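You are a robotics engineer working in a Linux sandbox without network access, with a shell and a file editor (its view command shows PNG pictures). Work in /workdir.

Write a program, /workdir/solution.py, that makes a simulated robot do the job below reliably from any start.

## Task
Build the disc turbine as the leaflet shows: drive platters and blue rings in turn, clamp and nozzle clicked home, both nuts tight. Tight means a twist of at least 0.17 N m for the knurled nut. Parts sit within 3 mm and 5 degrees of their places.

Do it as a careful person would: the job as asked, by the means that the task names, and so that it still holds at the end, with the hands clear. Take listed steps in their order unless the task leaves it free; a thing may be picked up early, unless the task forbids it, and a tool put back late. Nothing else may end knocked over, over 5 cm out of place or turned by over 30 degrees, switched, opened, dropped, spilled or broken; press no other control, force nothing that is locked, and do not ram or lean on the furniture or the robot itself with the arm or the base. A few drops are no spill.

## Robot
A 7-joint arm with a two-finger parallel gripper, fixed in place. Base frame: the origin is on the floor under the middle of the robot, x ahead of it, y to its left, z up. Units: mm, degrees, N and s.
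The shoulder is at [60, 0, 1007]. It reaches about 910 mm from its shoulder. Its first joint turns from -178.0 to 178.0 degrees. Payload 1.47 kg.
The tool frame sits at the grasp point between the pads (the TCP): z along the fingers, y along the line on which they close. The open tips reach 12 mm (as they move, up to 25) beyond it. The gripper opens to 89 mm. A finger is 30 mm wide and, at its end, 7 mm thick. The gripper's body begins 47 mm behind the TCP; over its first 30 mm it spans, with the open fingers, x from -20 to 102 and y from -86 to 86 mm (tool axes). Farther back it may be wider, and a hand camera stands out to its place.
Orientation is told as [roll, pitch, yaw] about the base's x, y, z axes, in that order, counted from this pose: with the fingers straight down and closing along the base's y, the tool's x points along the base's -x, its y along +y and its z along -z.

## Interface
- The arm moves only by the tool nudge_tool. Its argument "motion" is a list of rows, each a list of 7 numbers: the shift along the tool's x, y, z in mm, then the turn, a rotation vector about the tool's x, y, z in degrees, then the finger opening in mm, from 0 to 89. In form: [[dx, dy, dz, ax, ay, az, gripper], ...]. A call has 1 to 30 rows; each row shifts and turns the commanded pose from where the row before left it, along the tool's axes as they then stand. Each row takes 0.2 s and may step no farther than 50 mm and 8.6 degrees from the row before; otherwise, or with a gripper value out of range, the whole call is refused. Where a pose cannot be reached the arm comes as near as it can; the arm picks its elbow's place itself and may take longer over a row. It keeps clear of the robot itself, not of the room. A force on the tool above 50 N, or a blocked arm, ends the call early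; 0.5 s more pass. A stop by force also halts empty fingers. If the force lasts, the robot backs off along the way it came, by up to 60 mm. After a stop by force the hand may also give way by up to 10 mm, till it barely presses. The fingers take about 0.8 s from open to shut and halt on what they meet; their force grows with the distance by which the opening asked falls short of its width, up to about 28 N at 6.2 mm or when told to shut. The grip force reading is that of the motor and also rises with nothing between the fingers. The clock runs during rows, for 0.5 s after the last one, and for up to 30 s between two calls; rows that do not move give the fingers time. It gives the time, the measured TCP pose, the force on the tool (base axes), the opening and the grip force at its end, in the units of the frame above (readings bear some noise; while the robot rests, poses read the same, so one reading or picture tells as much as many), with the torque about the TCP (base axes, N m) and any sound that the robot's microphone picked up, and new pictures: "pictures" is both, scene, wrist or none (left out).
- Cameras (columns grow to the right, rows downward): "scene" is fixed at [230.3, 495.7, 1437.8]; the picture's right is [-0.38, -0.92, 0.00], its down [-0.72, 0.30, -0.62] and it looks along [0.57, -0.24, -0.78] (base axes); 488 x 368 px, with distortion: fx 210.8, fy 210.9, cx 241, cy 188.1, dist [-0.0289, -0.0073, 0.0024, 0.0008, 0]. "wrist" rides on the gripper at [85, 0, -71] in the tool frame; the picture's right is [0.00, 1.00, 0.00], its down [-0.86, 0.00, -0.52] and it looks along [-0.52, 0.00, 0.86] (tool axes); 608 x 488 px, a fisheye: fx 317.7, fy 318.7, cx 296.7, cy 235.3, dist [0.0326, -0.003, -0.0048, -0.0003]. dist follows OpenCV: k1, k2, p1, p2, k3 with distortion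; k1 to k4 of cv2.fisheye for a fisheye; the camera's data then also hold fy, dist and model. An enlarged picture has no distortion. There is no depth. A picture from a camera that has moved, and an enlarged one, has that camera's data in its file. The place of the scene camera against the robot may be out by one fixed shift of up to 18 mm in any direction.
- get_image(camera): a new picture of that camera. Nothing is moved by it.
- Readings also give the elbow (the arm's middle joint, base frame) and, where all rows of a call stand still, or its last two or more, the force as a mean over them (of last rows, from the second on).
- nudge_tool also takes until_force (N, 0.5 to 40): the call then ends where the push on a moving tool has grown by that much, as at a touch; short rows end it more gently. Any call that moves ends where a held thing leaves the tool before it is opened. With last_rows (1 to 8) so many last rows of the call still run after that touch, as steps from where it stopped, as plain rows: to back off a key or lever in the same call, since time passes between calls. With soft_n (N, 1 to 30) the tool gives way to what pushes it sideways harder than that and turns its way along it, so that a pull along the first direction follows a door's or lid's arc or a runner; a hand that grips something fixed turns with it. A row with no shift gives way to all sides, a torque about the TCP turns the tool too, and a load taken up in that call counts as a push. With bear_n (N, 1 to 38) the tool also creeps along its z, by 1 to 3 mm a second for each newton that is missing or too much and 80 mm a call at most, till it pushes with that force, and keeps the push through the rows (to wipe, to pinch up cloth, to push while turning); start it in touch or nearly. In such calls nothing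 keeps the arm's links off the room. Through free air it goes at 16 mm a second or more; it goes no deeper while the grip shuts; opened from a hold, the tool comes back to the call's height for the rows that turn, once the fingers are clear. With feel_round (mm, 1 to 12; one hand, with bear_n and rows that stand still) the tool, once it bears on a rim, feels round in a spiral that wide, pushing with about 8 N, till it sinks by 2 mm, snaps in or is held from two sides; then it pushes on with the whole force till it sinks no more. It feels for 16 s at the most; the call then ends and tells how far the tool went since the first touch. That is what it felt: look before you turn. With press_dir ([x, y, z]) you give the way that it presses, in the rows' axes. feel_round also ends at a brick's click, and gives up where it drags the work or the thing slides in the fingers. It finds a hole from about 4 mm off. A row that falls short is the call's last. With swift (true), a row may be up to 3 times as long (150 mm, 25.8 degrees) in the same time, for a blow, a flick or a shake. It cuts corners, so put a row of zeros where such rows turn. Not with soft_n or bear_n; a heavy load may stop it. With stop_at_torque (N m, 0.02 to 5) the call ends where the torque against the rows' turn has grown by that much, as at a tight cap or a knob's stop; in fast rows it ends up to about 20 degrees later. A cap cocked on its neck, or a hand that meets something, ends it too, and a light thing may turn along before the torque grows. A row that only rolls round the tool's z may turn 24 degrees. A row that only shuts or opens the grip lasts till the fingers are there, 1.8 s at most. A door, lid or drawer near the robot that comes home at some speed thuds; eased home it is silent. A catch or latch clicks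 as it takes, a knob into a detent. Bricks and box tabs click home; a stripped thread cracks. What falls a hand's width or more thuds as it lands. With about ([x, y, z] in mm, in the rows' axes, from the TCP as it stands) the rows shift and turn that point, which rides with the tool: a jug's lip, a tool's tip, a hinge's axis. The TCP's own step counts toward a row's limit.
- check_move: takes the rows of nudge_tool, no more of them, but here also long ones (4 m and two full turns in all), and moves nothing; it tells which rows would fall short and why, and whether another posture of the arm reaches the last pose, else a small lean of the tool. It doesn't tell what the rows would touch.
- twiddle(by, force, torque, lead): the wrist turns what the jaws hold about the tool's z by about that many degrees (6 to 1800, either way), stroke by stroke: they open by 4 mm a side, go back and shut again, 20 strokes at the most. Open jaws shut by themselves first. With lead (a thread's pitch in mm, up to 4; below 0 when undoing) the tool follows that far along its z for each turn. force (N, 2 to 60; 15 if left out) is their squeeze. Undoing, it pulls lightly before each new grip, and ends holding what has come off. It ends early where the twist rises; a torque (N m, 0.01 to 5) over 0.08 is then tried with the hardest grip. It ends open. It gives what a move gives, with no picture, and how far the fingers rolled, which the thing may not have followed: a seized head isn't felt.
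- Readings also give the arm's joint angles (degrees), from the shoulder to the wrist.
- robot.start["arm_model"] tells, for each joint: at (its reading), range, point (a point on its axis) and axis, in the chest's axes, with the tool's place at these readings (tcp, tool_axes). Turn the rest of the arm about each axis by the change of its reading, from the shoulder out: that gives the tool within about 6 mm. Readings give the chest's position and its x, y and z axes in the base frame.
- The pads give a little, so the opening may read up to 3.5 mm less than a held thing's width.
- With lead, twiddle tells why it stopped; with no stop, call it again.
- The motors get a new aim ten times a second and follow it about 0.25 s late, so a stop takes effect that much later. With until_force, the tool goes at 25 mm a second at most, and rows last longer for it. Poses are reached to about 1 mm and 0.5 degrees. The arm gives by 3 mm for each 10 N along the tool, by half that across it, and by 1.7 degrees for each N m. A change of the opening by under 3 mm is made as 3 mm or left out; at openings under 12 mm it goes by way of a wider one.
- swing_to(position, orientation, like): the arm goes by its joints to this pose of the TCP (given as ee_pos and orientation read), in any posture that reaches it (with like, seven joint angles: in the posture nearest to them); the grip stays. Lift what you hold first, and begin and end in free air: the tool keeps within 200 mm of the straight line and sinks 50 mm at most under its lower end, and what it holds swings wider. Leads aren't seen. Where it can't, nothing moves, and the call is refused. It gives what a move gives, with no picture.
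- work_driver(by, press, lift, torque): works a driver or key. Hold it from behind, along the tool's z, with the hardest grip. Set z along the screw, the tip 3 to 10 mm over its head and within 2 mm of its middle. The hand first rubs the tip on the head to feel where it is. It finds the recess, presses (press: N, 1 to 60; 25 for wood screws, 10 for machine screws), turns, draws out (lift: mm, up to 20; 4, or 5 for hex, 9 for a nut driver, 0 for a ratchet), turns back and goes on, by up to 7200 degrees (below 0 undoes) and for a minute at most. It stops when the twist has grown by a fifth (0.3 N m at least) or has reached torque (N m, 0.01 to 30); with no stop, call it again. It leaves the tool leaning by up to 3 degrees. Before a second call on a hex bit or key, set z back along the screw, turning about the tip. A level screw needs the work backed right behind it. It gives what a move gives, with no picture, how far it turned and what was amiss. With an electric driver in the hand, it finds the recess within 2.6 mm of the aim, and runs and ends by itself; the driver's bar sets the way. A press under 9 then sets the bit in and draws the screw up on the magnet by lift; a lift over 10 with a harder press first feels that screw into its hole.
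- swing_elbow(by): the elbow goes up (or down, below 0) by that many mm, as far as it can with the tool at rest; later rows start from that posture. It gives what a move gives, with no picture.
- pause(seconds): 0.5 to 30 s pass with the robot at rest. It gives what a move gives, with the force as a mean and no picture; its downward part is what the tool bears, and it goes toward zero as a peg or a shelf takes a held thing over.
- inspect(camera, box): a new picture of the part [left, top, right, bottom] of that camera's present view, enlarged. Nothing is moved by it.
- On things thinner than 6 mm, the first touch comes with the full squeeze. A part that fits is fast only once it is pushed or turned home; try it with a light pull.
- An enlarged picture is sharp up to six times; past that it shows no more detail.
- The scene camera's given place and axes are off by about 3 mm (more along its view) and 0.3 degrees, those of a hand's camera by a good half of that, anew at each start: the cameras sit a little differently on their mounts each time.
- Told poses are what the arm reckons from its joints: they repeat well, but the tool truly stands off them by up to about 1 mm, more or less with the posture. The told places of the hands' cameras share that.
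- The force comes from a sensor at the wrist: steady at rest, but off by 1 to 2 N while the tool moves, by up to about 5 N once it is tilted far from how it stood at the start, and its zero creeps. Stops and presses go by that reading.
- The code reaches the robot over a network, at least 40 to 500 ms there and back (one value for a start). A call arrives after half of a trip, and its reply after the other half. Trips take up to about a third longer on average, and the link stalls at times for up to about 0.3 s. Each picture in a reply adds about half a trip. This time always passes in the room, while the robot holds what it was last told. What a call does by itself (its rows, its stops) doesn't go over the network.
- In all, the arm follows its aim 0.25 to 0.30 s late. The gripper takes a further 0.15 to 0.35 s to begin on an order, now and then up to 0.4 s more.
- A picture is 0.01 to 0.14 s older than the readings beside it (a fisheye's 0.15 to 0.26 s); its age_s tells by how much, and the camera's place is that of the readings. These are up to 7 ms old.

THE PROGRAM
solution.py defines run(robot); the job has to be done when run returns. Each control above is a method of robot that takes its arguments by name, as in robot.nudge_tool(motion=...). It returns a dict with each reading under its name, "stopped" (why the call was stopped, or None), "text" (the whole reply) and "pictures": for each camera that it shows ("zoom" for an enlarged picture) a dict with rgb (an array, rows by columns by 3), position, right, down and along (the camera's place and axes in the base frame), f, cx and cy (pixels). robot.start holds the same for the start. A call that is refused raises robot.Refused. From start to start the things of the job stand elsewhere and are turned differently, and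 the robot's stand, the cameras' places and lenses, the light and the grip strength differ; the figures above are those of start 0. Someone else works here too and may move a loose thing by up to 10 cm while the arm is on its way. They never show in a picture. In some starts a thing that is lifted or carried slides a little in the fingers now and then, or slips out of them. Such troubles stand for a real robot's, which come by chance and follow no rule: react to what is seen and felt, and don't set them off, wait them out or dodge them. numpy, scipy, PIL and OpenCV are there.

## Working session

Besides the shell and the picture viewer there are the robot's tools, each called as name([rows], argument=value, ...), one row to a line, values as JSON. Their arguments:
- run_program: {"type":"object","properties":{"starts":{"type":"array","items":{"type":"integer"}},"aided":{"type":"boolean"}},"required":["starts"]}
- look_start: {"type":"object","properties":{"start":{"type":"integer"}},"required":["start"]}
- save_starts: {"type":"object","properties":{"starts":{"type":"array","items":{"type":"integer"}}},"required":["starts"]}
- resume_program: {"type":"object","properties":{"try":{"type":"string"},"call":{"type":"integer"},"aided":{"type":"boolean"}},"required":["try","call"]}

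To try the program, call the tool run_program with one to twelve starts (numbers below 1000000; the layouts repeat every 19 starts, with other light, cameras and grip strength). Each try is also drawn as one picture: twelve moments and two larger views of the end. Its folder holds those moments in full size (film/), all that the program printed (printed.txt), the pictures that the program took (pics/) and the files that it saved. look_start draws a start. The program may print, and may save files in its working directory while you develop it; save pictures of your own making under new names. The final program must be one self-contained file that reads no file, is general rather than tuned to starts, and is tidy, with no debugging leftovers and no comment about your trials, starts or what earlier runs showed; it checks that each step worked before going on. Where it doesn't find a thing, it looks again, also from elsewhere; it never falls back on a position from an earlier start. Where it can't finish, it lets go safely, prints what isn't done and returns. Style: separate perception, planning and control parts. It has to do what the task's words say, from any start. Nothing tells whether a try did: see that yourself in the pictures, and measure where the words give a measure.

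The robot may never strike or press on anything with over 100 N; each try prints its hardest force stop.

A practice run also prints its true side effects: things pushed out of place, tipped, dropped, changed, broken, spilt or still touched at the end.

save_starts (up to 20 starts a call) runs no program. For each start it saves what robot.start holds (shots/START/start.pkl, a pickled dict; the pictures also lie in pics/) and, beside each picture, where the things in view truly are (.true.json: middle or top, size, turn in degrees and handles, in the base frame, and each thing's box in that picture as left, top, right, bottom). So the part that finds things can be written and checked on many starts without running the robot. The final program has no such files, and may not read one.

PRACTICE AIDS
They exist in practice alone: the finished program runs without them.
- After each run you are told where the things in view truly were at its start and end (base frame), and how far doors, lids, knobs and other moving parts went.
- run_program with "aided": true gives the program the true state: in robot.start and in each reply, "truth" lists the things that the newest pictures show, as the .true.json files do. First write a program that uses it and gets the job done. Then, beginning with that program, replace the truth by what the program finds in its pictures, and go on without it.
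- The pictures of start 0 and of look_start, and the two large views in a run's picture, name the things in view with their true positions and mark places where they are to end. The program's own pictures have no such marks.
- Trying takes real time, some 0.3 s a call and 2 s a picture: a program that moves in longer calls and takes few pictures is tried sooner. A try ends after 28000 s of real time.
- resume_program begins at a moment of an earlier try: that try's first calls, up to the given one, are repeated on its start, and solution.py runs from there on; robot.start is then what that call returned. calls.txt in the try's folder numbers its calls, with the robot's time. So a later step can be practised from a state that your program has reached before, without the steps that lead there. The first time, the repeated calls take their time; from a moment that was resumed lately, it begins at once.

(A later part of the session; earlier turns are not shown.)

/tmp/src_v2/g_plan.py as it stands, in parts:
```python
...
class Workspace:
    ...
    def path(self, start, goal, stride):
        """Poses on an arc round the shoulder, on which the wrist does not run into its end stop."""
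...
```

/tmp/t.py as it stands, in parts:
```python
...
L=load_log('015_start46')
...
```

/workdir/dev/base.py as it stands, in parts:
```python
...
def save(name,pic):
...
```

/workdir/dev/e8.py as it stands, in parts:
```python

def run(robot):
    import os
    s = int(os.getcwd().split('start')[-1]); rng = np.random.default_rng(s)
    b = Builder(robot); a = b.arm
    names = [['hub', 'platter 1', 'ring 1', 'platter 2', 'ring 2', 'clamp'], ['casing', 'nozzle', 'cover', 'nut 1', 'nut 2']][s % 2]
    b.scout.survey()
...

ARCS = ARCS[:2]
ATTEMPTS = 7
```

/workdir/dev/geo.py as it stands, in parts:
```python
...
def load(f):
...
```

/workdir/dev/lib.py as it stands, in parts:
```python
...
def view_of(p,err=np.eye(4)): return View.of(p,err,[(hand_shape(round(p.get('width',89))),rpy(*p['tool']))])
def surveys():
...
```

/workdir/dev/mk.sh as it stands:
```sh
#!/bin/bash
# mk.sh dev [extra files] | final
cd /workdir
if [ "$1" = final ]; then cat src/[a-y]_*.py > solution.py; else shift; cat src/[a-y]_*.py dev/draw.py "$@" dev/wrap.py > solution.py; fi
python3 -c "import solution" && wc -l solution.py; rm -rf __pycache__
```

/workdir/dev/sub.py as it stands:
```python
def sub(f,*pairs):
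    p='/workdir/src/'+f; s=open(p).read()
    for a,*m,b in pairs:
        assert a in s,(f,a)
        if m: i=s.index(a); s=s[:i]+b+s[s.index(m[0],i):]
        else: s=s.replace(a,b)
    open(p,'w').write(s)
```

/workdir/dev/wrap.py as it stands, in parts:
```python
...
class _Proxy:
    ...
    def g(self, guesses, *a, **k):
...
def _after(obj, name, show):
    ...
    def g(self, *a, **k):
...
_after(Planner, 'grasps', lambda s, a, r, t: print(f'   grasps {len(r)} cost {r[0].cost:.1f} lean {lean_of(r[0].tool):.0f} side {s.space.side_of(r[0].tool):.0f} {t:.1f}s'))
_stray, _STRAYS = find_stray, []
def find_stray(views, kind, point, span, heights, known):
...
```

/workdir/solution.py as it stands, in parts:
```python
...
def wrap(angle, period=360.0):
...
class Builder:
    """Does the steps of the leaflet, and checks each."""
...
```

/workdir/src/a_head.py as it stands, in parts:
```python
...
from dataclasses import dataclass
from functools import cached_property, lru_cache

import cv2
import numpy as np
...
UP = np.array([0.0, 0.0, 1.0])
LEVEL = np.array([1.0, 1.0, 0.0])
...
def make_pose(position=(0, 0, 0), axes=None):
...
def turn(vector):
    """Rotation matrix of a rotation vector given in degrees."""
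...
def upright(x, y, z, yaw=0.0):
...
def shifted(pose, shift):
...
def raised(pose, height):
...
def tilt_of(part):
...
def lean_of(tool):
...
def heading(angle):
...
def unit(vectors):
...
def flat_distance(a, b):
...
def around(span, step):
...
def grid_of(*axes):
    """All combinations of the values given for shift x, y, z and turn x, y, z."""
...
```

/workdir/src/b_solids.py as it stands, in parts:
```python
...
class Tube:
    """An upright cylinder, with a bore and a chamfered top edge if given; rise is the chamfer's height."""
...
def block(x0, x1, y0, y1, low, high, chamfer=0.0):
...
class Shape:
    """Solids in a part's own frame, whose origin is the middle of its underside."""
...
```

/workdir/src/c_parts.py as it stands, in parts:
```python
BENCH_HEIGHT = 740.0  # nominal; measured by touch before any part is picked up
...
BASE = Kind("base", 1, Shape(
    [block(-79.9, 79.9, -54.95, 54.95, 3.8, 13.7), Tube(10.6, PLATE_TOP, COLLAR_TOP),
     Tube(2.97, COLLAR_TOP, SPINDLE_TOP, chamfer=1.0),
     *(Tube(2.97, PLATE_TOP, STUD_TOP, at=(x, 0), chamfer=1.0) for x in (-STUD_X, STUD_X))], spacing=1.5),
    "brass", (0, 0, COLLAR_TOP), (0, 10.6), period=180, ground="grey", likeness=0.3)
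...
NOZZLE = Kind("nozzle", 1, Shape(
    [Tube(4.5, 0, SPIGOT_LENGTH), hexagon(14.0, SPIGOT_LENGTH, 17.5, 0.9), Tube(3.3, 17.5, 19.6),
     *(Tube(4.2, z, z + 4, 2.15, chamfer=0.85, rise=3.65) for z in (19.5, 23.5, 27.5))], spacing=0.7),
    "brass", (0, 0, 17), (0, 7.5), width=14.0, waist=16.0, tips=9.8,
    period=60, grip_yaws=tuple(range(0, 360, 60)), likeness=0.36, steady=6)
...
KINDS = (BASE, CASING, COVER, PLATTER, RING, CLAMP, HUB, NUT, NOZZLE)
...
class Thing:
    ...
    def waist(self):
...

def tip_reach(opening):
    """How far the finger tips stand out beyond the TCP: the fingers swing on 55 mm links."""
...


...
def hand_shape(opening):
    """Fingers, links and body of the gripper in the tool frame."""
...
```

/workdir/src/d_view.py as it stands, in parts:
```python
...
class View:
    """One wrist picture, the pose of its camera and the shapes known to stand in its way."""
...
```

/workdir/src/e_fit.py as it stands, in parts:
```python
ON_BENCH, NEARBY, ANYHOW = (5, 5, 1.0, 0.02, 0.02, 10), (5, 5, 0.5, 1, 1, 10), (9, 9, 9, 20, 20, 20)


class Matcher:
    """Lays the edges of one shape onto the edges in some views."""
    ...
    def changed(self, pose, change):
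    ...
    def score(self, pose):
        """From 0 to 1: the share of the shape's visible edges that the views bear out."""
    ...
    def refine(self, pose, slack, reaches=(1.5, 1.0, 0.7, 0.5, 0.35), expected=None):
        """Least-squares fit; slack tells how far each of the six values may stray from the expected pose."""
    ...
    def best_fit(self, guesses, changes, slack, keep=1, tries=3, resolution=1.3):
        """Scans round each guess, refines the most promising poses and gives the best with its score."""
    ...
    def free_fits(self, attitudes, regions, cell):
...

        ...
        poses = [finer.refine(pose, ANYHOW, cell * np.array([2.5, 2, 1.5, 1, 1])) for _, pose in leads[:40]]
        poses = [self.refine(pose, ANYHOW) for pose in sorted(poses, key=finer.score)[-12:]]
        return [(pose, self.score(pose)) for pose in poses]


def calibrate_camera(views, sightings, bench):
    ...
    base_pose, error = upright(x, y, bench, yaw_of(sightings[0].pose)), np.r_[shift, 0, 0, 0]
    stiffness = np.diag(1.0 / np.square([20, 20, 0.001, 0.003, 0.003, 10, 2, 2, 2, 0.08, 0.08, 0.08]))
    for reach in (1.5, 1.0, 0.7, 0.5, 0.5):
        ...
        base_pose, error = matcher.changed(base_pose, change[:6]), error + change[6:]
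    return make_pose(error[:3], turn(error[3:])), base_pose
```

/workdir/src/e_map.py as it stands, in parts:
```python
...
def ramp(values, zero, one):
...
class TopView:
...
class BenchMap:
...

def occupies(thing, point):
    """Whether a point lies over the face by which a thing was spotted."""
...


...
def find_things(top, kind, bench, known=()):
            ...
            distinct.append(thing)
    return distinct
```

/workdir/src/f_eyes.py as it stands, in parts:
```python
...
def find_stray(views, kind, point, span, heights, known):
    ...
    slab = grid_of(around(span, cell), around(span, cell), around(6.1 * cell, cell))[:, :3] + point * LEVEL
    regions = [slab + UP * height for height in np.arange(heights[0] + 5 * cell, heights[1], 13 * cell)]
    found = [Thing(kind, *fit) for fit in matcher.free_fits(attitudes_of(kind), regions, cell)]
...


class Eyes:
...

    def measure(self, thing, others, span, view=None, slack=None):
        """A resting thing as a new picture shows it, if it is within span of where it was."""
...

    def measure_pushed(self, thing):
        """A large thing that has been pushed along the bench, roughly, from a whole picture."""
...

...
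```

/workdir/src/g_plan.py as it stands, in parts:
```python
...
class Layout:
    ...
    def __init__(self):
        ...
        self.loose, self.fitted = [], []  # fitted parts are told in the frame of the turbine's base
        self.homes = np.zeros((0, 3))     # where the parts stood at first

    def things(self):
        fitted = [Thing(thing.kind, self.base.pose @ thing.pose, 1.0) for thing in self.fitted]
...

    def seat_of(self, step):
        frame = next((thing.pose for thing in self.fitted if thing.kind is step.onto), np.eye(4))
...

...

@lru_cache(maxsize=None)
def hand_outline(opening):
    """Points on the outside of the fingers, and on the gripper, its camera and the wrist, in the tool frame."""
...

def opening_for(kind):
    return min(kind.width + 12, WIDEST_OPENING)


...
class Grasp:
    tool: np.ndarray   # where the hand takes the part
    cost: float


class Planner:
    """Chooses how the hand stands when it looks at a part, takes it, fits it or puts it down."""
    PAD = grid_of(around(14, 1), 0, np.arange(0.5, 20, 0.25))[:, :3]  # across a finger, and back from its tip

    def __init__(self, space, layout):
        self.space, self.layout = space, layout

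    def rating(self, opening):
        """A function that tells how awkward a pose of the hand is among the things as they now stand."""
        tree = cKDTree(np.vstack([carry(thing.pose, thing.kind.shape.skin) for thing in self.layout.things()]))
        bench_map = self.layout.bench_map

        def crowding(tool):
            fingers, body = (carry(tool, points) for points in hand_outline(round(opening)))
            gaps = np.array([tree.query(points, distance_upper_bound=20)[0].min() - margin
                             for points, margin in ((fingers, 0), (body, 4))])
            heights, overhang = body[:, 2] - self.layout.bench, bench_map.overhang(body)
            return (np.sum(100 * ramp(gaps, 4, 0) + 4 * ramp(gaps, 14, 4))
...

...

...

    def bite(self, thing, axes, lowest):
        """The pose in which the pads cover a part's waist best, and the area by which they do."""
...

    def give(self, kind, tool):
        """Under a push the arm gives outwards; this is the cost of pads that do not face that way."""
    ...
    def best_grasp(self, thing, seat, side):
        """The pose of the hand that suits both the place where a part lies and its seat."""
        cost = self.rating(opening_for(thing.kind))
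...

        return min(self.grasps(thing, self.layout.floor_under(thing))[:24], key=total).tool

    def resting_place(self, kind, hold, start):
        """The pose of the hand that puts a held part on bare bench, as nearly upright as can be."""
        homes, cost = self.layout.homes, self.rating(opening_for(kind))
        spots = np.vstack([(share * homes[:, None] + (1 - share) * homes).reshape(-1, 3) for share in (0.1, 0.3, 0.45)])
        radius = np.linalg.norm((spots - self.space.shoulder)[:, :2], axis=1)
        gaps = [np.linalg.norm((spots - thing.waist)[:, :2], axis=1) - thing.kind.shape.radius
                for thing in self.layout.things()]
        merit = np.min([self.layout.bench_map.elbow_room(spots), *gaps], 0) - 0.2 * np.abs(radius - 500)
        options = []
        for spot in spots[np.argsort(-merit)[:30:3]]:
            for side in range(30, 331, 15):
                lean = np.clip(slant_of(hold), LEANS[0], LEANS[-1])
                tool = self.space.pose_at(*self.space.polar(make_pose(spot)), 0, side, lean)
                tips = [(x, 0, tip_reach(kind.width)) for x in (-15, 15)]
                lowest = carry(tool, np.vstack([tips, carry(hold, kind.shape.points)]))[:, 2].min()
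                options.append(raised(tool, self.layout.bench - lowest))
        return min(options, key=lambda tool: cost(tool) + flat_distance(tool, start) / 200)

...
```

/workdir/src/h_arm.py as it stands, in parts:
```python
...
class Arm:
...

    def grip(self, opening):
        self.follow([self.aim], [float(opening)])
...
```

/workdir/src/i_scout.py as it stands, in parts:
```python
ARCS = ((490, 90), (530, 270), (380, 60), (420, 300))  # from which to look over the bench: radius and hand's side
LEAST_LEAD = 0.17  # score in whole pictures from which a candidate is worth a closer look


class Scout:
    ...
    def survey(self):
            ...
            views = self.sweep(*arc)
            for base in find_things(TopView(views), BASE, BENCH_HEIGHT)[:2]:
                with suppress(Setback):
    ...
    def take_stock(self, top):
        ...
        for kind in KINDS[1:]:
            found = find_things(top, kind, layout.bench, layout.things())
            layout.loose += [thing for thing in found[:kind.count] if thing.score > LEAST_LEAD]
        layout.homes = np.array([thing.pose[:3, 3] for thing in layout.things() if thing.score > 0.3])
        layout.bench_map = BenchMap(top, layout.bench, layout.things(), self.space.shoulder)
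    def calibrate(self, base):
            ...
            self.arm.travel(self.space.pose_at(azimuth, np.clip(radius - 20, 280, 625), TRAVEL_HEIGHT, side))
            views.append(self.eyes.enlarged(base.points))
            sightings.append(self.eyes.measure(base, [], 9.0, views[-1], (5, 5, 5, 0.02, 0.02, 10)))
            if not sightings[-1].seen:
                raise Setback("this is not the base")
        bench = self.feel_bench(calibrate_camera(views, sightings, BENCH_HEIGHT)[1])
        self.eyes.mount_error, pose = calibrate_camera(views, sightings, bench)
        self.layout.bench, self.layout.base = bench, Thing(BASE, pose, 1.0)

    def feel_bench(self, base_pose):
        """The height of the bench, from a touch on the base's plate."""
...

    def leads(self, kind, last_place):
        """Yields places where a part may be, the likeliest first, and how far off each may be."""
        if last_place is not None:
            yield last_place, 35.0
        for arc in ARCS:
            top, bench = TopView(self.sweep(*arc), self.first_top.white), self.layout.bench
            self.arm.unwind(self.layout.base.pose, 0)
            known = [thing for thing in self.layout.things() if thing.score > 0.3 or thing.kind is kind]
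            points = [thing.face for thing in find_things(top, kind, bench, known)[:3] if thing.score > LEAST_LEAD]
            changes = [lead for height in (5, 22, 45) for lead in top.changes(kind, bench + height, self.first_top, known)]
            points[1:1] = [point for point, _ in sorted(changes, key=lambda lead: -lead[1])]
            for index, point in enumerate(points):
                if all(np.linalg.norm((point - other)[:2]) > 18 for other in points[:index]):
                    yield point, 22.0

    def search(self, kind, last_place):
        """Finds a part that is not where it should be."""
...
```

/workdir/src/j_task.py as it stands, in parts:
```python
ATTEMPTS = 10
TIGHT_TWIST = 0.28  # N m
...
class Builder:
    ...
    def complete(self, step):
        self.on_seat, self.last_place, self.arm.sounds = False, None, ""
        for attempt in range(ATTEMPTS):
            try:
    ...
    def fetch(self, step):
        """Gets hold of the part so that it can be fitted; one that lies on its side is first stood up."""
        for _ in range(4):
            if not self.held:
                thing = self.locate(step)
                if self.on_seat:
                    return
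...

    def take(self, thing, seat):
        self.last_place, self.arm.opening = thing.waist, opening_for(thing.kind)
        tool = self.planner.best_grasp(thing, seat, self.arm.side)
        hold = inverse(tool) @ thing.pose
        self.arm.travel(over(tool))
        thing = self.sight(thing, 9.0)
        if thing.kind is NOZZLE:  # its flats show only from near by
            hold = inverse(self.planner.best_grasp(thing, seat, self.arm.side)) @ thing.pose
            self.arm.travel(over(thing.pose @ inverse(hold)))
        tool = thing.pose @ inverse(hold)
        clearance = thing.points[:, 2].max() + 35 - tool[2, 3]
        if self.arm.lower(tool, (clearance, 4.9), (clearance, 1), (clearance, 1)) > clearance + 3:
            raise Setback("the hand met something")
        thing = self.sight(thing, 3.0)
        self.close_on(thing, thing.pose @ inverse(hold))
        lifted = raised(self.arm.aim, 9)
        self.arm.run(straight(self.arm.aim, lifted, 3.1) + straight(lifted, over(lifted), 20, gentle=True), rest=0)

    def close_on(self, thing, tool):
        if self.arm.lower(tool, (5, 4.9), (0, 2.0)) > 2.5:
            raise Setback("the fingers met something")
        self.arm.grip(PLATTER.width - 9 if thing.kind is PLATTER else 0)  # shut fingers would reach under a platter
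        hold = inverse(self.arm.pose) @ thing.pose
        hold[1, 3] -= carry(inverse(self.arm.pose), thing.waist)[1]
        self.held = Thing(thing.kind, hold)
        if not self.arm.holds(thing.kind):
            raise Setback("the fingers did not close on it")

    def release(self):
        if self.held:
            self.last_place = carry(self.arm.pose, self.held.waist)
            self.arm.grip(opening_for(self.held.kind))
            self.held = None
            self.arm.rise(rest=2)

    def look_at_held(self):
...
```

View /tmp/a.png

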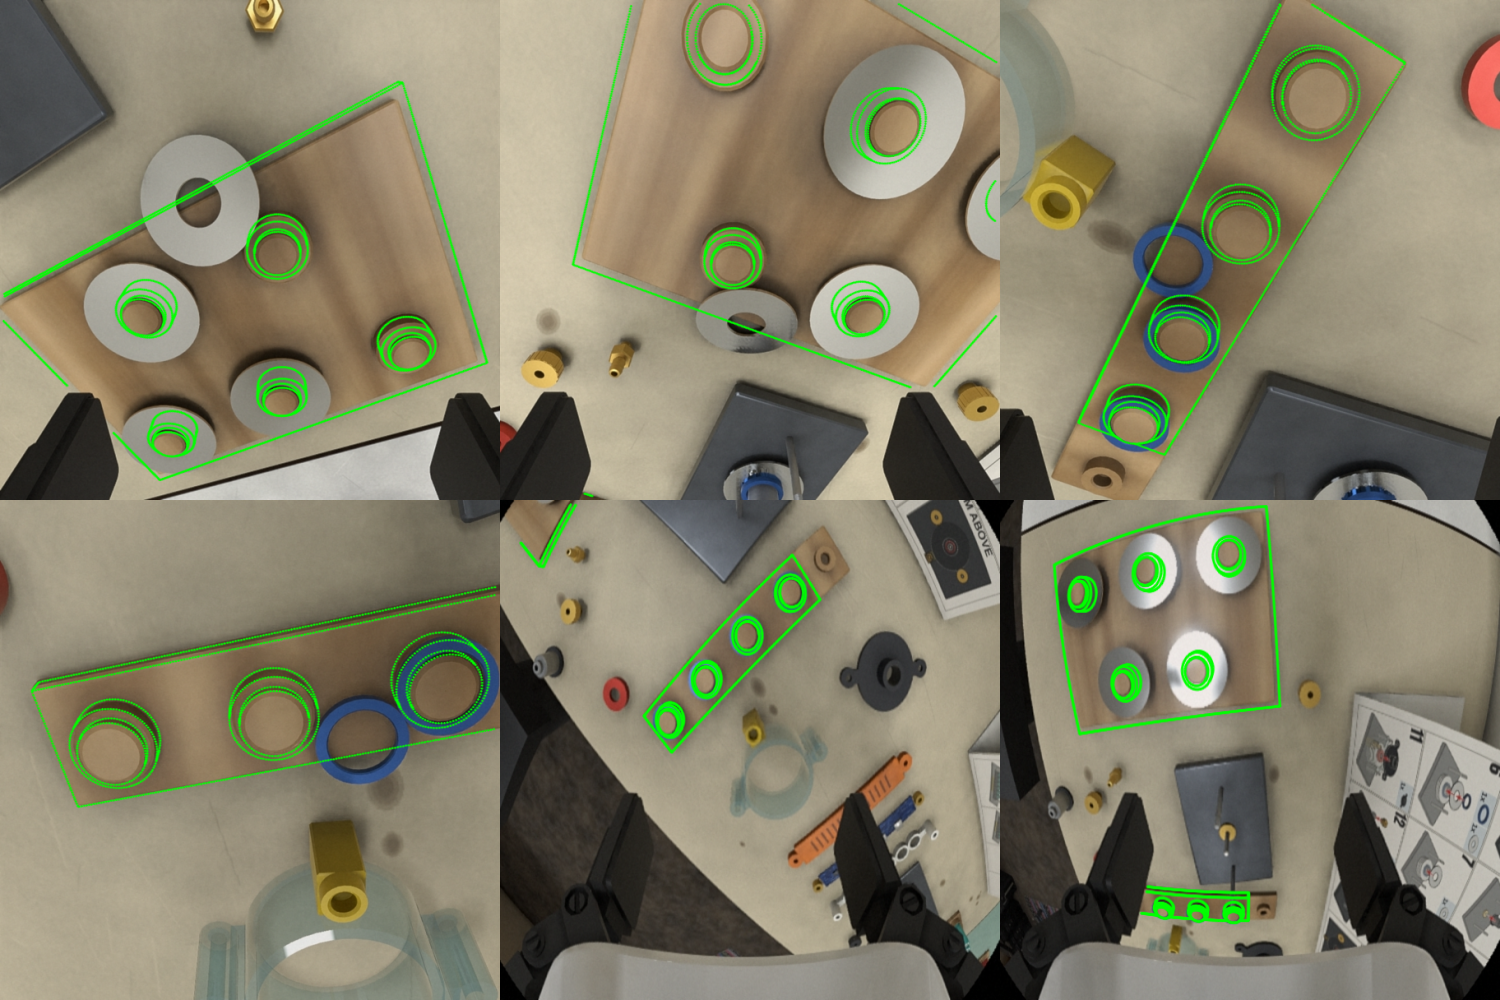

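```bash
cd /workdir; cat > /tmp/p.py <<'E'
exec(open('/workdir/dev/sub.py').read())
sub('a_head.py',("from functools import cached_property, lru_cache\n","from functools import cached_property, lru_cache\nfrom itertools import product\n"))
sub('c_parts.py',('''def tip_reach(''','''def holder_points(things):
    """Points on the wooden board with pegs on which some platters or rings wait."""
    kind, places = things[0].kind, np.array([thing.pose[:3, 3] for thing in things])
    middle, size, yaw = cv2.minAreaRect(np.float32(places[:, :2]))
    pose, (x, y) = upright(*middle, places[0, 2] - kind.rest, yaw), np.array(size) / 2 + kind.shape.radius + 7
    pegs = [Tube(radius, 9, kind.rest + height, at=place[:2])
            for place in carry(inverse(pose), places) for radius, height in ((16, 0), (12, 4))]
    return carry(pose, Shape([block(-x, x, -y, y, 0, 9), *pegs]).skin)


def tip_reach('''))
sub('e_fit.py',
("""    \"\"\"The error of the camera's mount and the base's pose, from sightings of the base from several sides.\"\"\"""",
 """    \"\"\"The error of the camera's mount and the base itself, from sightings of the base from several sides.\"\"\""""),
("    return make_pose(error[:3], turn(error[3:])), base_pose\n","    return make_pose(error[:3], turn(error[3:])), Thing(BASE, base_pose, matcher.score(base_pose))\n"),
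("0.003, 0.003, 10, 2, 2, 2, 0.08","0.003, 0.003, 10, 2, 2, 3, 0.08"),
("""        poses = [self.refine(pose, ANYHOW) for pose in sorted(poses, key=finer.score)[-12:]]
""","""        poses = [self.refine(self.refine(pose, ANYHOW), ANYHOW) for pose in sorted(poses, key=finer.score)[-12:]]
"""))
sub('f_eyes.py',
("    def measure(self, thing","    def measure_pushed",'''    def measure(self, thing, others, span, view=None, depth=0.0):
        """A resting thing as a new picture shows it, if it is within span, and in height within depth, of its pose."""
        view = view or self.enlarged(thing.points, span + 3)
        slack = UPRIGHT if depth else ON_BENCH if tilt_of(thing.pose) < 0.5 else NEARBY
        turns = around(3, 1) if thing.kind.large else around(30, 10) if thing.kind.period else [0]
        guesses = [thing.pose @ upright(0, 0, height, yaw) for yaw in turns for height in around(depth, 2)]
        matcher = Matcher([view], thing.kind.shape, blockers_near(thing.face, others))
        return Thing(thing.kind, *matcher.best_fit(guesses, grid_of(around(span, 1), around(span, 1)), slack, keep=2))

'''),
("heights[0] + 5 * cell, heights[1], 13 * cell","heights[0] + 5 * cell, heights[1] + 6 * cell, 13 * cell"))
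import re
for f in ('d_view.py','e_fit.py'):
    if 'ON_BENCH, NEARBY, ANYHOW =' in open('/workdir/src/'+f).read():
        sub(f,("ON_BENCH, NEARBY, ANYHOW = (5, 5, 1.0, 0.02, 0.02, 10), (5, 5, 0.5, 1, 1, 10), (9, 9, 9, 20, 20, 20)\n",
'''# How far a fit may shift along x, y, z and turn about them.
ON_BENCH = (5, 5, 1, 0.02, 0.02, 10)
UPRIGHT = (5, 5, 5, 0.02, 0.02, 10)
NEARBY = (5, 5, 0.5, 1, 1, 10)
ANYHOW = (9, 9, 9, 20, 20, 20)
'''))
sub('g_plan.py',
("""        self.homes = np.zeros((0, 3))     # where the parts stood at first
""","""        self.homes = np.zeros((0, 3))     # where the parts stood at first
        self.holders = []                 # points on the boards that hold the platters and the rings
"""),
("    def seat_of(self","""    def obstacles(self):
        return cKDTree(np.vstack(self.holders + [carry(thing.pose, thing.kind.shape.skin) for thing in self.things()]))

    def seat_of(self"""),
("""    tool: np.ndarray   # where the hand takes the part
    cost: float
""","""    tool: np.ndarray   # where the hand takes the part
    opening: float     # with which it gets there
    cost: float


def resemblance(tool, other):
    \"\"\"From 0 to 1: how alike two poses of the hand are, whichever way round its fingers stand.\"\"\"
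    return np.abs(np.diag(tool[:3, :3].T @ other[:3, :3])).prod() ** 8 * (flat_distance(tool, other) < 25)
"""),
("""        self.space, self.layout = space, layout

    def rating""","""        self.space, self.layout = space, layout
        self.failed = []  # poses in which the hand has tried in vain to take the present part

    def rating"""),
("""        tree = cKDTree(np.vstack([carry(thing.pose, thing.kind.shape.skin) for thing in self.layout.things()]))
        bench_map = self.layout.bench_map
""","""        tree, bench_map = self.layout.obstacles(), self.layout.bench_map
"""),
("""            gaps = np.array([tree.query(points, distance_upper_bound=20)[0].min() - margin
                             for points, margin in ((fingers, 0), (body, 4))])
""","""            gaps = np.array([tree.query(points, distance_upper_bound=20)[0].min() - margin
                             for points, margin in ((np.vstack([fingers, fingers + 25 * UP]), 0), (body, 4))])
"""),
("    def bite(self","    def give(self",'''    def bite(self, thing, axes, lowest, edge):
        """The pose in which the pads cover a part's waist best, and by what area; edge +-1 takes it with their side."""
        kind, axis = thing.kind, thing.pose[:3, 2]
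        corners = np.stack([(self.PAD * (-1, 0, 1) + (x, 0, 0)) @ axes.T for x in (-16, 16)])
        allowed = thing.waist[2] + corners[..., 2] - abs(axes[2, 1]) * (kind.width / 2 + 7) >= lowest
        allowed &= edge * self.PAD[:, 0] >= 10 * abs(edge)
        if axes[:, 2] @ axis < -0.2:
            allowed &= corners @ axis >= (kind.tips - kind.waist if tilt_of(thing.pose) < 55 else -17)
        area = (16 - np.abs(self.PAD[:, 0])) * self.PAD[:, 2] * allowed.all(0)
        across, _, back = self.PAD[area.argmax()]
        return make_pose(thing.waist - axes @ (across, 0, tip_reach(kind.width) - back), axes), area.max()

    def grasps(self, thing, floor):
        """Ways to take a part, the best first. A thin part that lies flat is pinched with the fingers' corners."""
        top, wide = thing.points[:, 2].max(), opening_for(thing.kind)

        def options(opening, leans, edges):
            rating, fingers = self.rating(opening), hand_outline(round(opening))[0]
            for line, lean, edge in product(self.closing_lines(thing), leans, edges):
                down = unit(line * line[2] - UP)
                axes = np.column_stack([np.cross(line, down), line, down]) @ turn((0, lean, 0))
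                tool, area = self.bite(thing, axes, min(floor + 0.7, top - 3.5), edge)
                slant = slant_of(inverse(tool) @ thing.pose)
                left_over = abs(slant - np.clip(slant, LEANS[0], LEANS[-1]))
                access = (rating(tool) + 5 * self.layout.bench_map.clutter(carry(tool, fingers)).mean()
                          + (wide - opening) * (0.5 + 8 * abs(line[2])))
                risk = (30 / (area + 0.1) + 60 * (top - floor < 3) * ramp(abs(lean), 25, 10)
                        + 25 * sum(resemblance(tool, other) for other in self.failed))
                righting = 0.3 * abs(slant) + left_over + 30 * ramp(left_over, 0, thing.kind.steady)
                yield Grasp(tool, opening, access + risk + righting)

        found = list(options(wide, [0], [0]))
        if tilt_of(thing.pose) > 3 or min(grasp.cost for grasp in found) > 14:
            found += options(wide, LEANS[LEANS != 0], [0])
        if min(grasp.cost for grasp in found) > AWKWARD or self.failed:
            found += options(thing.kind.width + 6, LEANS, (-1, 0, 1))
        return sorted(found, key=lambda grasp: grasp.cost)

'''),
('''"""The pose of the hand that suits both the place where a part lies and its seat."""''','''"""The grasp that suits both the place where a part lies and its seat."""'''),
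("[:24], key=total).tool\n",'''[:24], key=total)

    def dragging(self, thing):
        """The pose in which shut fingers bear on a hemmed-in part, and the shift that takes it into the open."""
        tree, cost, skin = self.layout.obstacles(), self.rating(0), carry(thing.pose, thing.kind.shape.skin)

        def room(shift):
            gaps = [min(tree.query(skin + share * shift + 3 * UP)[0].min() / share, 25) for share in (0.2, 0.5, 1)]
            return sum(gaps) - 40 * self.layout.bench_map.clutter(skin + 1.5 * shift).mean()

        way, options = max((40 * heading(angle) for angle in range(0, 360, 15)), key=room), []
        for point, side in product([skin.mean(0), *skin[::1 + len(skin) // 30]], range(30, 331, 15)):
            tool = self.space.pose_at(*self.space.polar(make_pose(point)), tip_reach(0), side)
            under = skin[(np.abs(carry(inverse(tool), skin)[:, :2]) < (14, 6)).all(1)]
            if len(under):
                options.append(raised(tool, under[:, 2].max()))
        return min(options, key=lambda tool: cost(tool) + cost(shifted(tool, way / 2))
                   + flat_distance(tool, make_pose(skin.mean(0) + way / 8))), way
'''))
sub('h_arm.py',("    def grip(self",'''    def wipe(self, shift):
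        """Moves sideways while bearing down lightly."""
        self.follow(straight(self.aim, shifted(self.aim, shift), 3.0), bear_n=4.0, soft_n=8.0)
        self.aim = self.pose

    def grip(self'''))
sub('i_scout.py',
("BASE, BENCH_HEIGHT)[:2]","BASE, BENCH_HEIGHT)[:3]"),
("""            layout.loose += [thing for thing in found[:kind.count] if thing.score > LEAST_LEAD]
""","""            layout.loose += [thing for thing in found if thing.score > LEAST_LEAD]
            if kind.rest and found and found[0].score > SURE_LEAD:
                layout.holders.append(holder_points([thing for thing in found if thing.score > SURE_LEAD]))
"""),
("found = find_things(top, kind, layout.bench, layout.things())\n","found = find_things(top, kind, layout.bench, layout.things())[:kind.count]\n"),
("thing.score > 0.3","thing.score > SURE_LEAD"),
("            views.append(self.eyes.enlarged(base.points))","    def feel_bench",'''            views.append(self.eyes.enlarged(base.points))
            sightings.append(self.eyes.measure(base, [], 12.0, views[-1], depth=14.0))
        _, base = calibrate_camera(views, sightings, BENCH_HEIGHT)
        if not base.seen:
            raise Setback("this is not the base")
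        self.layout.bench = self.feel_bench(base.pose)
        self.eyes.mount_error, self.layout.base = calibrate_camera(views, sightings, self.layout.bench)

'''),
("    def leads(self","    def search(",'''    def leads(self, kind, last_place):
        """Yields places where a part may be, the likeliest first, and how far off each may be."""
        if last_place is not None:
            yield last_place, 35.0
        for arc in ARCS:
            top = TopView(self.sweep(*arc), self.first_top.white)
            self.arm.unwind(self.layout.base.pose, 0)
            known = [thing for thing in self.layout.things() if thing.score > SURE_LEAD or thing.kind is kind]
            points = likely_places(top, self.first_top, kind, self.layout.bench, known)
            if last_place is not None:
                points.sort(key=lambda point: np.linalg.norm((point - last_place) * LEVEL) > 160)
            yield from ((point, 22.0) for point in points if self.space.polar(make_pose(point))[1] < FARTHEST)

'''))
for f in ('h_arm.py','i_scout.py'):
    if 'LEAST_LEAD = ' in open('/workdir/src/'+f).read():
        sub(f,("LEAST_LEAD = 0.17  # score in whole pictures from which a candidate is worth a closer look\n","FARTHEST = 840.0  # from the shoulder; the hand cannot take what lies beyond\n"))
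sub('e_map.py',("def occupies(","""LEAST_LEAD, SURE_LEAD = 0.17, 0.3  # scores in whole pictures: worth a closer look, and beyond doubt


def occupies("""),
("    return distinct\n",'''    return distinct


def likely_places(top, earlier, kind, bench, known):
    """Where to look for a missing part: at things that look like it, and where the bench has changed."""
    points = [thing.waist for thing in find_things(top, kind, bench, known)[:3] if thing.score > LEAST_LEAD]
    changes = [change for height in (5, 22, 45) for change in top.changes(kind, bench + height, earlier, known)]
    points[1:1] = [point for point, _ in sorted(changes, key=lambda change: -change[1])]
    return [point for index, point in enumerate(points)
            if all(np.linalg.norm((point - other) * LEVEL) > 18 for other in points[:index])]
'''))
sub('j_task.py',
("    def take(self","    def close_on",'''    def take(self, thing, seat):
        self.last_place, failed = thing.waist, self.planner.failed
        grasp = self.planner.best_grasp(thing, seat, self.arm.side)
        if len(failed) >= (2 if grasp.cost > 2 * AWKWARD else 3):
            return self.drag(thing)
        hold, self.arm.opening = inverse(grasp.tool) @ thing.pose, grasp.opening
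        self.arm.travel(over(grasp.tool))
        thing = self.sight(thing, 9.0)
        if thing.kind is NOZZLE:  # its flats show only from near by
            grasp = self.planner.best_grasp(thing, seat, self.arm.side)
            hold, self.arm.opening = inverse(grasp.tool) @ thing.pose, grasp.opening
            self.arm.travel(over(grasp.tool))
        tool = thing.pose @ inverse(hold)
        failed.append(tool)
        clearance = thing.points[:, 2].max() + 35 - tool[2, 3]
        if self.arm.lower(tool, (clearance, 4.9), (clearance, 1), (clearance, 1)) > clearance + 3:
            raise Setback("the hand met something")
        thing = self.sight(thing, 3.0)
        self.close_on(thing, thing.pose @ inverse(hold))
        lifted = raised(self.arm.aim, 9)
        self.arm.run(straight(self.arm.aim, lifted, 3.1) + straight(lifted, over(lifted), 20, gentle=True), rest=0)
        failed.clear()

    def drag(self, thing):
        """Draws a part that the fingers cannot get round into the open."""
        tool, shift = self.planner.dragging(thing)
        self.planner.failed.clear()
        self.arm.opening = 0.0
        self.arm.travel(over(tool))
        if self.arm.lower(tool, (5, 4.9), (-4, 1.0), force=3.0) < 4:
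            self.arm.wipe(shift)
            self.last_place = thing.waist + 0.6 * shift
        self.arm.rise()

'''),
("ATTEMPTS = 10","ATTEMPTS = 14"),
("""        for _ in range(4):
            if not self.held:
                thing = self.locate(step)
""","""        for _ in range(4):
            while not self.held:
                thing = self.locate(step)
"""),
("""        self.on_seat, self.last_place, self.arm.sounds = False, None, \"\"
""","""        self.on_seat, self.last_place, self.arm.sounds, self.planner.failed = False, None, \"\", []
"""))
E
python3 /tmp/p.py; dev/mk.sh dev; cat dev/tplan.py
```

```text
2024 solution.py
exec(open('dev/lib.py').read())
s0=pickle.load(open('shots/1/start.pkl','rb'))
for f,P in surveys():
    if not any(a in f for a in sys.argv[1:]): continue
    V=[view_of(p) for p in P]; top=TopView(V)
    L=Layout(); W=Workspace(s0); pl=Planner(W,L); sc=Scout(None,None,pl)
    L.base=find_things(top,BASE,740)[0]; sc.take_stock(top); side=90; out=[]; t0=time.time()
    for st in assembly_steps():
        th=min((t for t in L.loose if t.kind is st.kind),key=lambda t:W.polar(t.pose)[1]); L.loose.remove(th)
        seat=L.seat_of(st); tool=pl.best_grasp(th,seat,side); hold=inverse(tool)@th.pose
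        c1=pl.rating(opening_for(st.kind))(tool)
        spin,c=pl.fitting(st.kind,hold,seat,W.side_of(tool)); side=W.side_of(seat@spin@inverse(hold))
        out.append(f'{st.name[:3]} r{W.polar(tool)[1]:.0f} s{W.side_of(tool):.0f}>{side:.0f} l{lean_of(tool):.0f} c{c1:.0f}/{c:.0f}')
        L.add_fitted(Thing(st.kind,seat@spin))
    r=pl.resting_place(NUT,hold,tool)
    print(f,' | '.join(out),'rest',r[:3,3].round(),L.bench_map.elbow_room(r[:3,3]),f'{time.time()-t0:.0f}s')
```

```bash
cd /workdir; cat > /tmp/p.py <<'E'
exec(open('/workdir/dev/sub.py').read())
sub('i_scout.py',("""views[-1], depth=14.0))
""","""views[-1], depth=14.0))
            if not sightings[-1].seen:
                raise Setback("this is not the base")
"""),('''        if not base.seen:
            raise Setback("this is not the base")''','''        if not base.seen:
            raise Setback("the views of the base disagree")'''))
sub('h_arm.py',("soft_n=8.0","until_force=12.0"))
E
python3 /tmp/p.py; sed -i 's/tool=pl.best_grasp(th,seat,side);/tool=pl.best_grasp(th,seat,side).tool;/' dev/tplan.py
cat > dev/tgrasp.py <<'E'
exec(open('/workdir/dev/lib.py').read())
K={k.name:k for k in KINDS}; s0=pickle.load(open('shots/1/start.pkl','rb')); SV=dict(surveys())
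for a in sys.argv[1:]:
    d,_,ns=a.partition(':'); S=pickle.load(open(f'/workdir/runs/{d}/strays.pkl','rb'))
    top=TopView([view_of(p) for p in SV[d]]); L=Layout(); W=Workspace(s0); pl=Planner(W,L); sc=Scout(None,None,pl)
    L.base=find_things(top,BASE,740)[0]; sc.take_stock(top)
    for n in map(int,ns.split(',')):
        s=S[n]; k=K[s['kind']]
        V=[View(cv2.imdecode(rgb,1),f,c,None,cam,[(hand_shape(89),tool)]) for rgb,f,c,cam,tool in s['views']]
        known=[Thing(K[a],b,c) for a,b,c in s['known']]; c=f'/tmp/stray_{d}_{n}.npy'
        if not os.path.exists(c): np.save(c,find_stray(V,k,s['point'],s['span'],s['heights'],known).pose)
        th=Thing(k,np.load(c)); L.base=known[0]; L.loose=known[1:]; pl.failed=[]
        for i in range(2):
            t0=time.time(); g=pl.grasps(th,L.floor_under(th))[0]; pl.failed.append(g.tool)
            print(d,k.name,th.waist.round(),f'cost {g.cost:.0f} rating {pl.rating(g.opening)(g.tool):.0f} open {g.opening} lean {lean_of(g.tool):.0f} side {W.side_of(g.tool):.0f} line',g.tool[:3,1],'waist',carry(inverse(g.tool),th.waist)-(0,0,tip_reach(k.width)),f'{time.time()-t0:.0f}s',flush=True)
        t0=time.time(); t,w=pl.dragging(th); print('   drag',t[:3,3],W.side_of(t),w,pl.rating(0)(t),f'{time.time()-t0:.0f}s')
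E
python3 dev/tgrasp.py 015_start45:3,10 & python3 dev/tgrasp.py 015_start46:5,10; wait
```

```text
015_start46 platter [439. -15. 748.] cost 9 rating 6 open 77.0 lean 10 side 272 line [-1.    0.09  0.03] waist [ 0.  -0.  -3.5] 2s
015_start46 platter [439. -15. 748.] cost 22 rating 6 open 77.0 lean 11 side 287 line [-0.94  0.34  0.09] waist [-10.  -0.  -3.] 9s
   drag [438.86 -14.77 776.14] 270.0 [-10.35 -38.64   0.  ] 2.5644490550285335 3s
015_start46 ring [ 448. -291.  751.] cost 50 rating 12 open 46.0 lean 25 side 128 line [ 0.27 -0.96  0.  ] waist [-14.   -0.   -0.5] 10s
015_start46 ring [ 448. -291.  751.] cost 59 rating 20 open 46.0 lean 30 side 307 line [-0.27  0.96  0.  ] waist [-14.    0.   -0.5] 10s
   drag [ 448.77 -303.76  777.68] 29.999999999999993 [ 20.   -34.64   0.  ] 2.1189184568475343 2sTraceback (most recent call last):
  File "/workdir/dev/tgrasp.py", line 2, in <module>
    K={k.name:k for k in KINDS}; s0=pickle.load(open('shots/1/start.pkl','rb')); SV=dict(surveys())
                                                                                    ~~~~^^^^^^^^^^^
  File "<string>", line 25, in surveys
_pickle.UnpicklingError: pickle data was truncated
```

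```bash
cd /workdir; sed -i 's#risk = (30 / (area#risk = (60 / (area#' src/g_plan.py; python3 dev/tgrasp.py 015_start45:3,10 & cat dev/tgrasp.py > /tmp/t.py; cat >> /tmp/t.py <<'E'
pl.failed=[]; g=pl.grasps(th,L.floor_under(th))[0]
print([(h.min(0),h.max(0)) for h in L.holders]); f=carry(g.tool,hand_outline(77)[0]); print(f.min(0),f.max(0),L.obstacles().query(f)[0].min(), tip_reach(77),tip_reach(65))
E
python3 /tmp/t.py 015_start46:5; wait
```

```text
015_start46 platter [439. -15. 748.] cost 10 rating 6 open 77.0 lean 10 side 272 line [-1.    0.09  0.03] waist [ 0.  -0.  -3.5] 2s
015_start46 platter [439. -15. 748.] cost 24 rating 6 open 77.0 lean 11 side 287 line [-0.94  0.34  0.09] waist [-10.  -0.  -3.] 10s
   drag [438.86 -14.77 776.14] 270.0 [-10.35 -38.64   0.  ] 2.5644490550285335 3s
[(array([322.45, -23.25, 740.  ]), array([587.17, 169.18, 765.  ])), (array([ 335.74, -296.87,  740.  ]), array([ 555.82, -246.22,  762.  ]))]
[390.21 -41.91 748.77] [488.14   3.4  798.11] 4.169963823057004 16.719284785528526 20.026753362752327
015_start45 nozzle [476. 264. 747.] cost 175 rating 80 open 26.0 lean 5 side 91 line [0.86 0.52 0.  ] waist [-0.    0.   -4.75] 2s
015_start45 nozzle [476. 264. 747.] cost 194 rating 84 open 20.0 lean 9 side 90 line [0.85 0.51 0.13] waist [10. -0. -4.] 2s
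   drag [469.68 261.63 778.56] 285.0 [-38.64 -10.35   0.  ] 3.3572501520483513 2s
015_start45 nut [484. 324. 817.] cost 113 rating 87 open 35.4 lean 30 side 46 line [0.13 0.99 0.  ] waist [ 1.  0. -4.] 1s
015_start45 nut [484. 324. 817.] cost 119 rating 91 open 29.4 lean 60 side 226 line [-0.13 -0.98  0.13] waist [-9. -0. -5.] 1s
   drag [486.67 316.51 853.76] 300.0 [ -0. -40.   0.] 2.8649163135286634e-05 1s
```

```bash
cd /workdir; cat > /tmp/p.py <<'E'
exec(open('/workdir/dev/sub.py').read())
sub('g_plan.py',("""        top, wide = thing.points[:, 2].max(), opening_for(thing.kind)
""","""        top, wide, tree = thing.points[:, 2].max(), opening_for(thing.kind), self.layout.obstacles()
        shut_tips = mirrored(around(15, 3), thing.kind.width / 2 + np.array([4.5, 8]), tip_reach(thing.kind.width) - 1.5)
"""),
("""                          + (wide - opening) * (0.5 + 8 * abs(line[2])))
""","""                          + 60 * ramp(tree.query(carry(tool, shut_tips))[0].min(), 2.4, 1.2)
                          + (wide - opening) * (0.5 + 8 * abs(line[2])))
"""),
("@lru_cache(maxsize=None)\ndef hand_outline","def opening_for",'''def mirrored(x, y, z):
    """A grid of points on both sides of the hand."""
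    half = grid_of(x, y, z)[:, :3]
    return np.vstack([half, half * (1, -1, 1)])


@lru_cache(maxsize=None)
def hand_outline(opening):
    """Points on the outside of the fingers, and on the gripper, its camera and the wrist, in the tool frame."""
    tip = tip_reach(opening)
    fingers = mirrored(around(15, 5), opening / 2 + np.array([0, 4.5, 9]), tip - np.arange(5, 49, 6))
    links = mirrored(around(18, 6), opening / 2 + np.arange(0, 43, 6), [tip - 52, tip - 65])
    body = mirrored(np.arange(-20, 21, 8), np.arange(0, 50, 8), [-47])
    camera = mirrored(np.arange(24, 105, 8), np.arange(0, 25, 8), [-48, -75])
    wrist = mirrored([-42, 42], [0, 15, 30], np.arange(-240, -70, 20))
    return fingers, np.vstack([links, body, camera, wrist])


'''))
sub('j_task.py',("(2 if grasp.cost > 2 * AWKWARD else 3)","(1 if grasp.cost > 2 * AWKWARD else 3)"))
E
python3 /tmp/p.py; python3 dev/tgrasp.py 015_start46:5,10 & python3 dev/tplan.py 015_start46 015_start47 014_start41 | cut -c1-900; wait; cat dev/res.py; grep -n "^== \|^defeat" runs/015_start4[56]/printed.txt; head -30 runs/015_start46/calls.txt | cut -c1-100
```

```text
015_start46 platter [439. -15. 748.] cost 18 rating 6 open 77.0 lean 11 side 287 line [-0.94  0.34  0.09] waist [-10.  -0.  -3.] 3s
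015_start46 platter [439. -15. 748.] cost 43 rating 6 open 77.0 lean 11 side 287 line [-0.94  0.34  0.09] waist [-10.  -0.  -3.] 11s
   drag [438.86 -14.77 776.14] 270.0 [-10.35 -38.64   0.  ] 2.5644490550285335 3s
015_start46 ring [ 448. -291.  751.] cost 92 rating 73 open 40.0 lean 5 side 301 line [-0.39  0.92  0.  ] waist [11.  0. -1.] 10s
015_start46 ring [ 448. -291.  751.] cost 110 rating 72 open 40.0 lean 15 side 59 line [ 0.99 -0.12  0.  ] waist [14.  0. -1.] 11s
   drag [ 448.77 -303.76  777.68] 29.999999999999993 [ 20.   -34.64   0.  ] 2.1189184568475343 3s
014_start41 hub r411 s60>65 l0 c0/0 | pla r473 s37>38 l0 c0/1 | rin r429 s60>56 l0 c2/4 | pla r477 s38>41 l0 c0/2 | rin r481 s60>63 l0 c2/4 | pla r550 s52>58 l0 c0/2 | rin r534 s60>60 l0 c2/3 | pla r560 s30>36 l0 c0/2 | rin r588 s30>38 l0 c2/4 | pla r629 s30>38 l0 c0/2 | cla r412 s45>52 l0 c0/2 | cas r542 s85>40 l0 c0/1 | noz r695 s48>84 l0 c1/4 | cov r680 s112>34 l0 c1/1 | nut r357 s53>59 l0 c0/0 | nut r691 s38>57 l0 c0/0 rest [365. 360. 775.] 46.2332 24s
015_start46 hub r245 s90>85 l0 c0/0 | pla r325 s38>115 l0 c1/3 | rin r404 s98>87 l0 c2/4 | pla r357 s30>33 l0 c1/3 | rin r448 s128>82 l0 c3/4 | pla r408 s52>53 l0 c0/2 | rin r495 s135>85 l0 c3/4 | pla r443 s45>48 l0 c0/2 | rin r545 s30>37 l0 c2/4 | pla r493 s38>40 l0 c0/2 | cla r335 s60>55 l0 c0/2 | cas r531 s97>202 l0 c0/4 | noz r333 s250>249 l0 c0/4 | cov r665 s255>328 l0 c0/1 | nut r301 s278>270 l0 c0/0 | nut r564 s270>272 l0 c1/0 rest [ 402. -183.  775.] 61.12 22s
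015_start47 hub r624 s68>63 l0 c0/0 | pla r433 s45>36 l0 c0/2 | rin r369 s68>65 l0 c3/4 | pla r449 s52>40 l0 c0/2 | rin r422 s30>44 l0 c2/4 | pla r509 s38>43 l0 c0/2 | rin r477 s30>42 l0 c2/4 | pla r516 s38>41 l0 c0/2 | rin r533 s30>31 l0 c2/4 | pla r587 s30>38 l0 c0/2 | cla r317 s60>57 l0 c0/2 | cas r448 s70>37 l0 c0/1 | noz r706 s107>83 l0 c6/3 | cov r702 s45>34 l0 c4/0 | nut r701 s38>47 l0 c4/0 | nut r782 s173>119 l20 c9/6 rest [595. -29. 779.] 25.6586 26s
def resume(robot, run_dir):
    import pickle
    now = robot.start
    old = pickle.load(open(f'/workdir/runs/{run_dir}/log.pkl', 'rb'))[0][2]
    for p in old['pictures'].values(): p['rgb'] = cv2.imdecode(p['rgb'], 1)
    robot.start = old
    b = Builder(robot)
    b.arm.reply = now; b.arm.aim = b.arm.pose; b.arm.opening = b.arm.width
    return b
runs/015_start45/printed.txt:40:== casing
runs/015_start45/printed.txt:72:== nozzle
runs/015_start45/printed.txt:252:defeat: the nozzle could not be fitted
runs/015_start45/printed.txt:254:== cover
runs/015_start45/printed.txt:313:== nut 1
runs/015_start45/printed.txt:432:defeat: the nut 1 could not be fitted
runs/015_start45/printed.txt:434:== nut 2
runs/015_start45/printed.txt:653:defeat: the nut 2 could not be fitted
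runs/015_start46/printed.txt:40:== hub
runs/015_start46/printed.txt:65:== platter 1
runs/015_start46/printed.txt:119:== ring 1
runs/015_start46/printed.txt:202:== platter 2
runs/015_start46/printed.txt:352:defeat: the platter 2 could not be fitted
runs/015_start46/printed.txt:354:== ring 2
runs/015_start46/printed.txt:484:defeat: the ring 2 could not be fitted
runs/015_start46/printed.txt:486:== clamp
1 5.1 s swing_to
2 6.7 s nudge_tool
3 6.8 s get_image
4 9.3 s nudge_tool
5 9.4 s get_image
6 11.7 s nudge_tool
7 11.7 s get_image
8 14.0 s nudge_tool
9 14.1 s get_image
10 16.4 s nudge_tool
11 16.5 s get_image
12 18.7 s nudge_tool
13 18.8 s get_image
14 21.1 s nudge_tool
15 21.1 s get_image
16 23.4 s nudge_tool
17 23.5 s get_image
18 25.7 s nudge_tool
19 25.8 s get_image
20 35.2 s nudge_tool
21 36.2 s swing_to
22 38.9 s nudge_tool
23 38.9 s inspect
24 42.3 s nudge_tool
25 42.4 s inspect
26 47.4 s nudge_tool
27 47.5 s inspect
28 50.9 s nudge_tool
29 51.0 s inspect
30 53.2 s nudge_tool
```

```bash
cd /workdir; sed -i 's/+ 25 \* sum(resemblance/+ 40 * sum(resemblance/' src/g_plan.py
python3 - <<'E'
s=open('/workdir/dev/e8.py').read()
s=s.replace("def run(robot):\n","_full = run\ndef run(robot):\n    global ARCS, ATTEMPTS\n").replace("    b = Builder(robot); a = b.arm\n","    if s >= 100: return _full(robot)\n    ARCS, ATTEMPTS = ARCS[:2], 8\n    b = Builder(robot); a = b.arm\n").replace("\nARCS = ARCS[:2]\nATTEMPTS = 7","")
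open('/workdir/dev/e8.py','w').write(s)
s=open('/workdir/dev/wrap.py').read()
s=s.replace("_stray, _STRAYS =","_after(Planner, 'dragging', lambda s, a, r, t: print('drag:', r[0][:3,3].round(), r[1].round()))\n_stray, _STRAYS =")
open('/workdir/dev/wrap.py','w').write(s)
E
dev/mk.sh dev dev/e8.py; python3 -m pyflakes solution.py 2>/dev/null | head
```

```text
2071 solution.py
```

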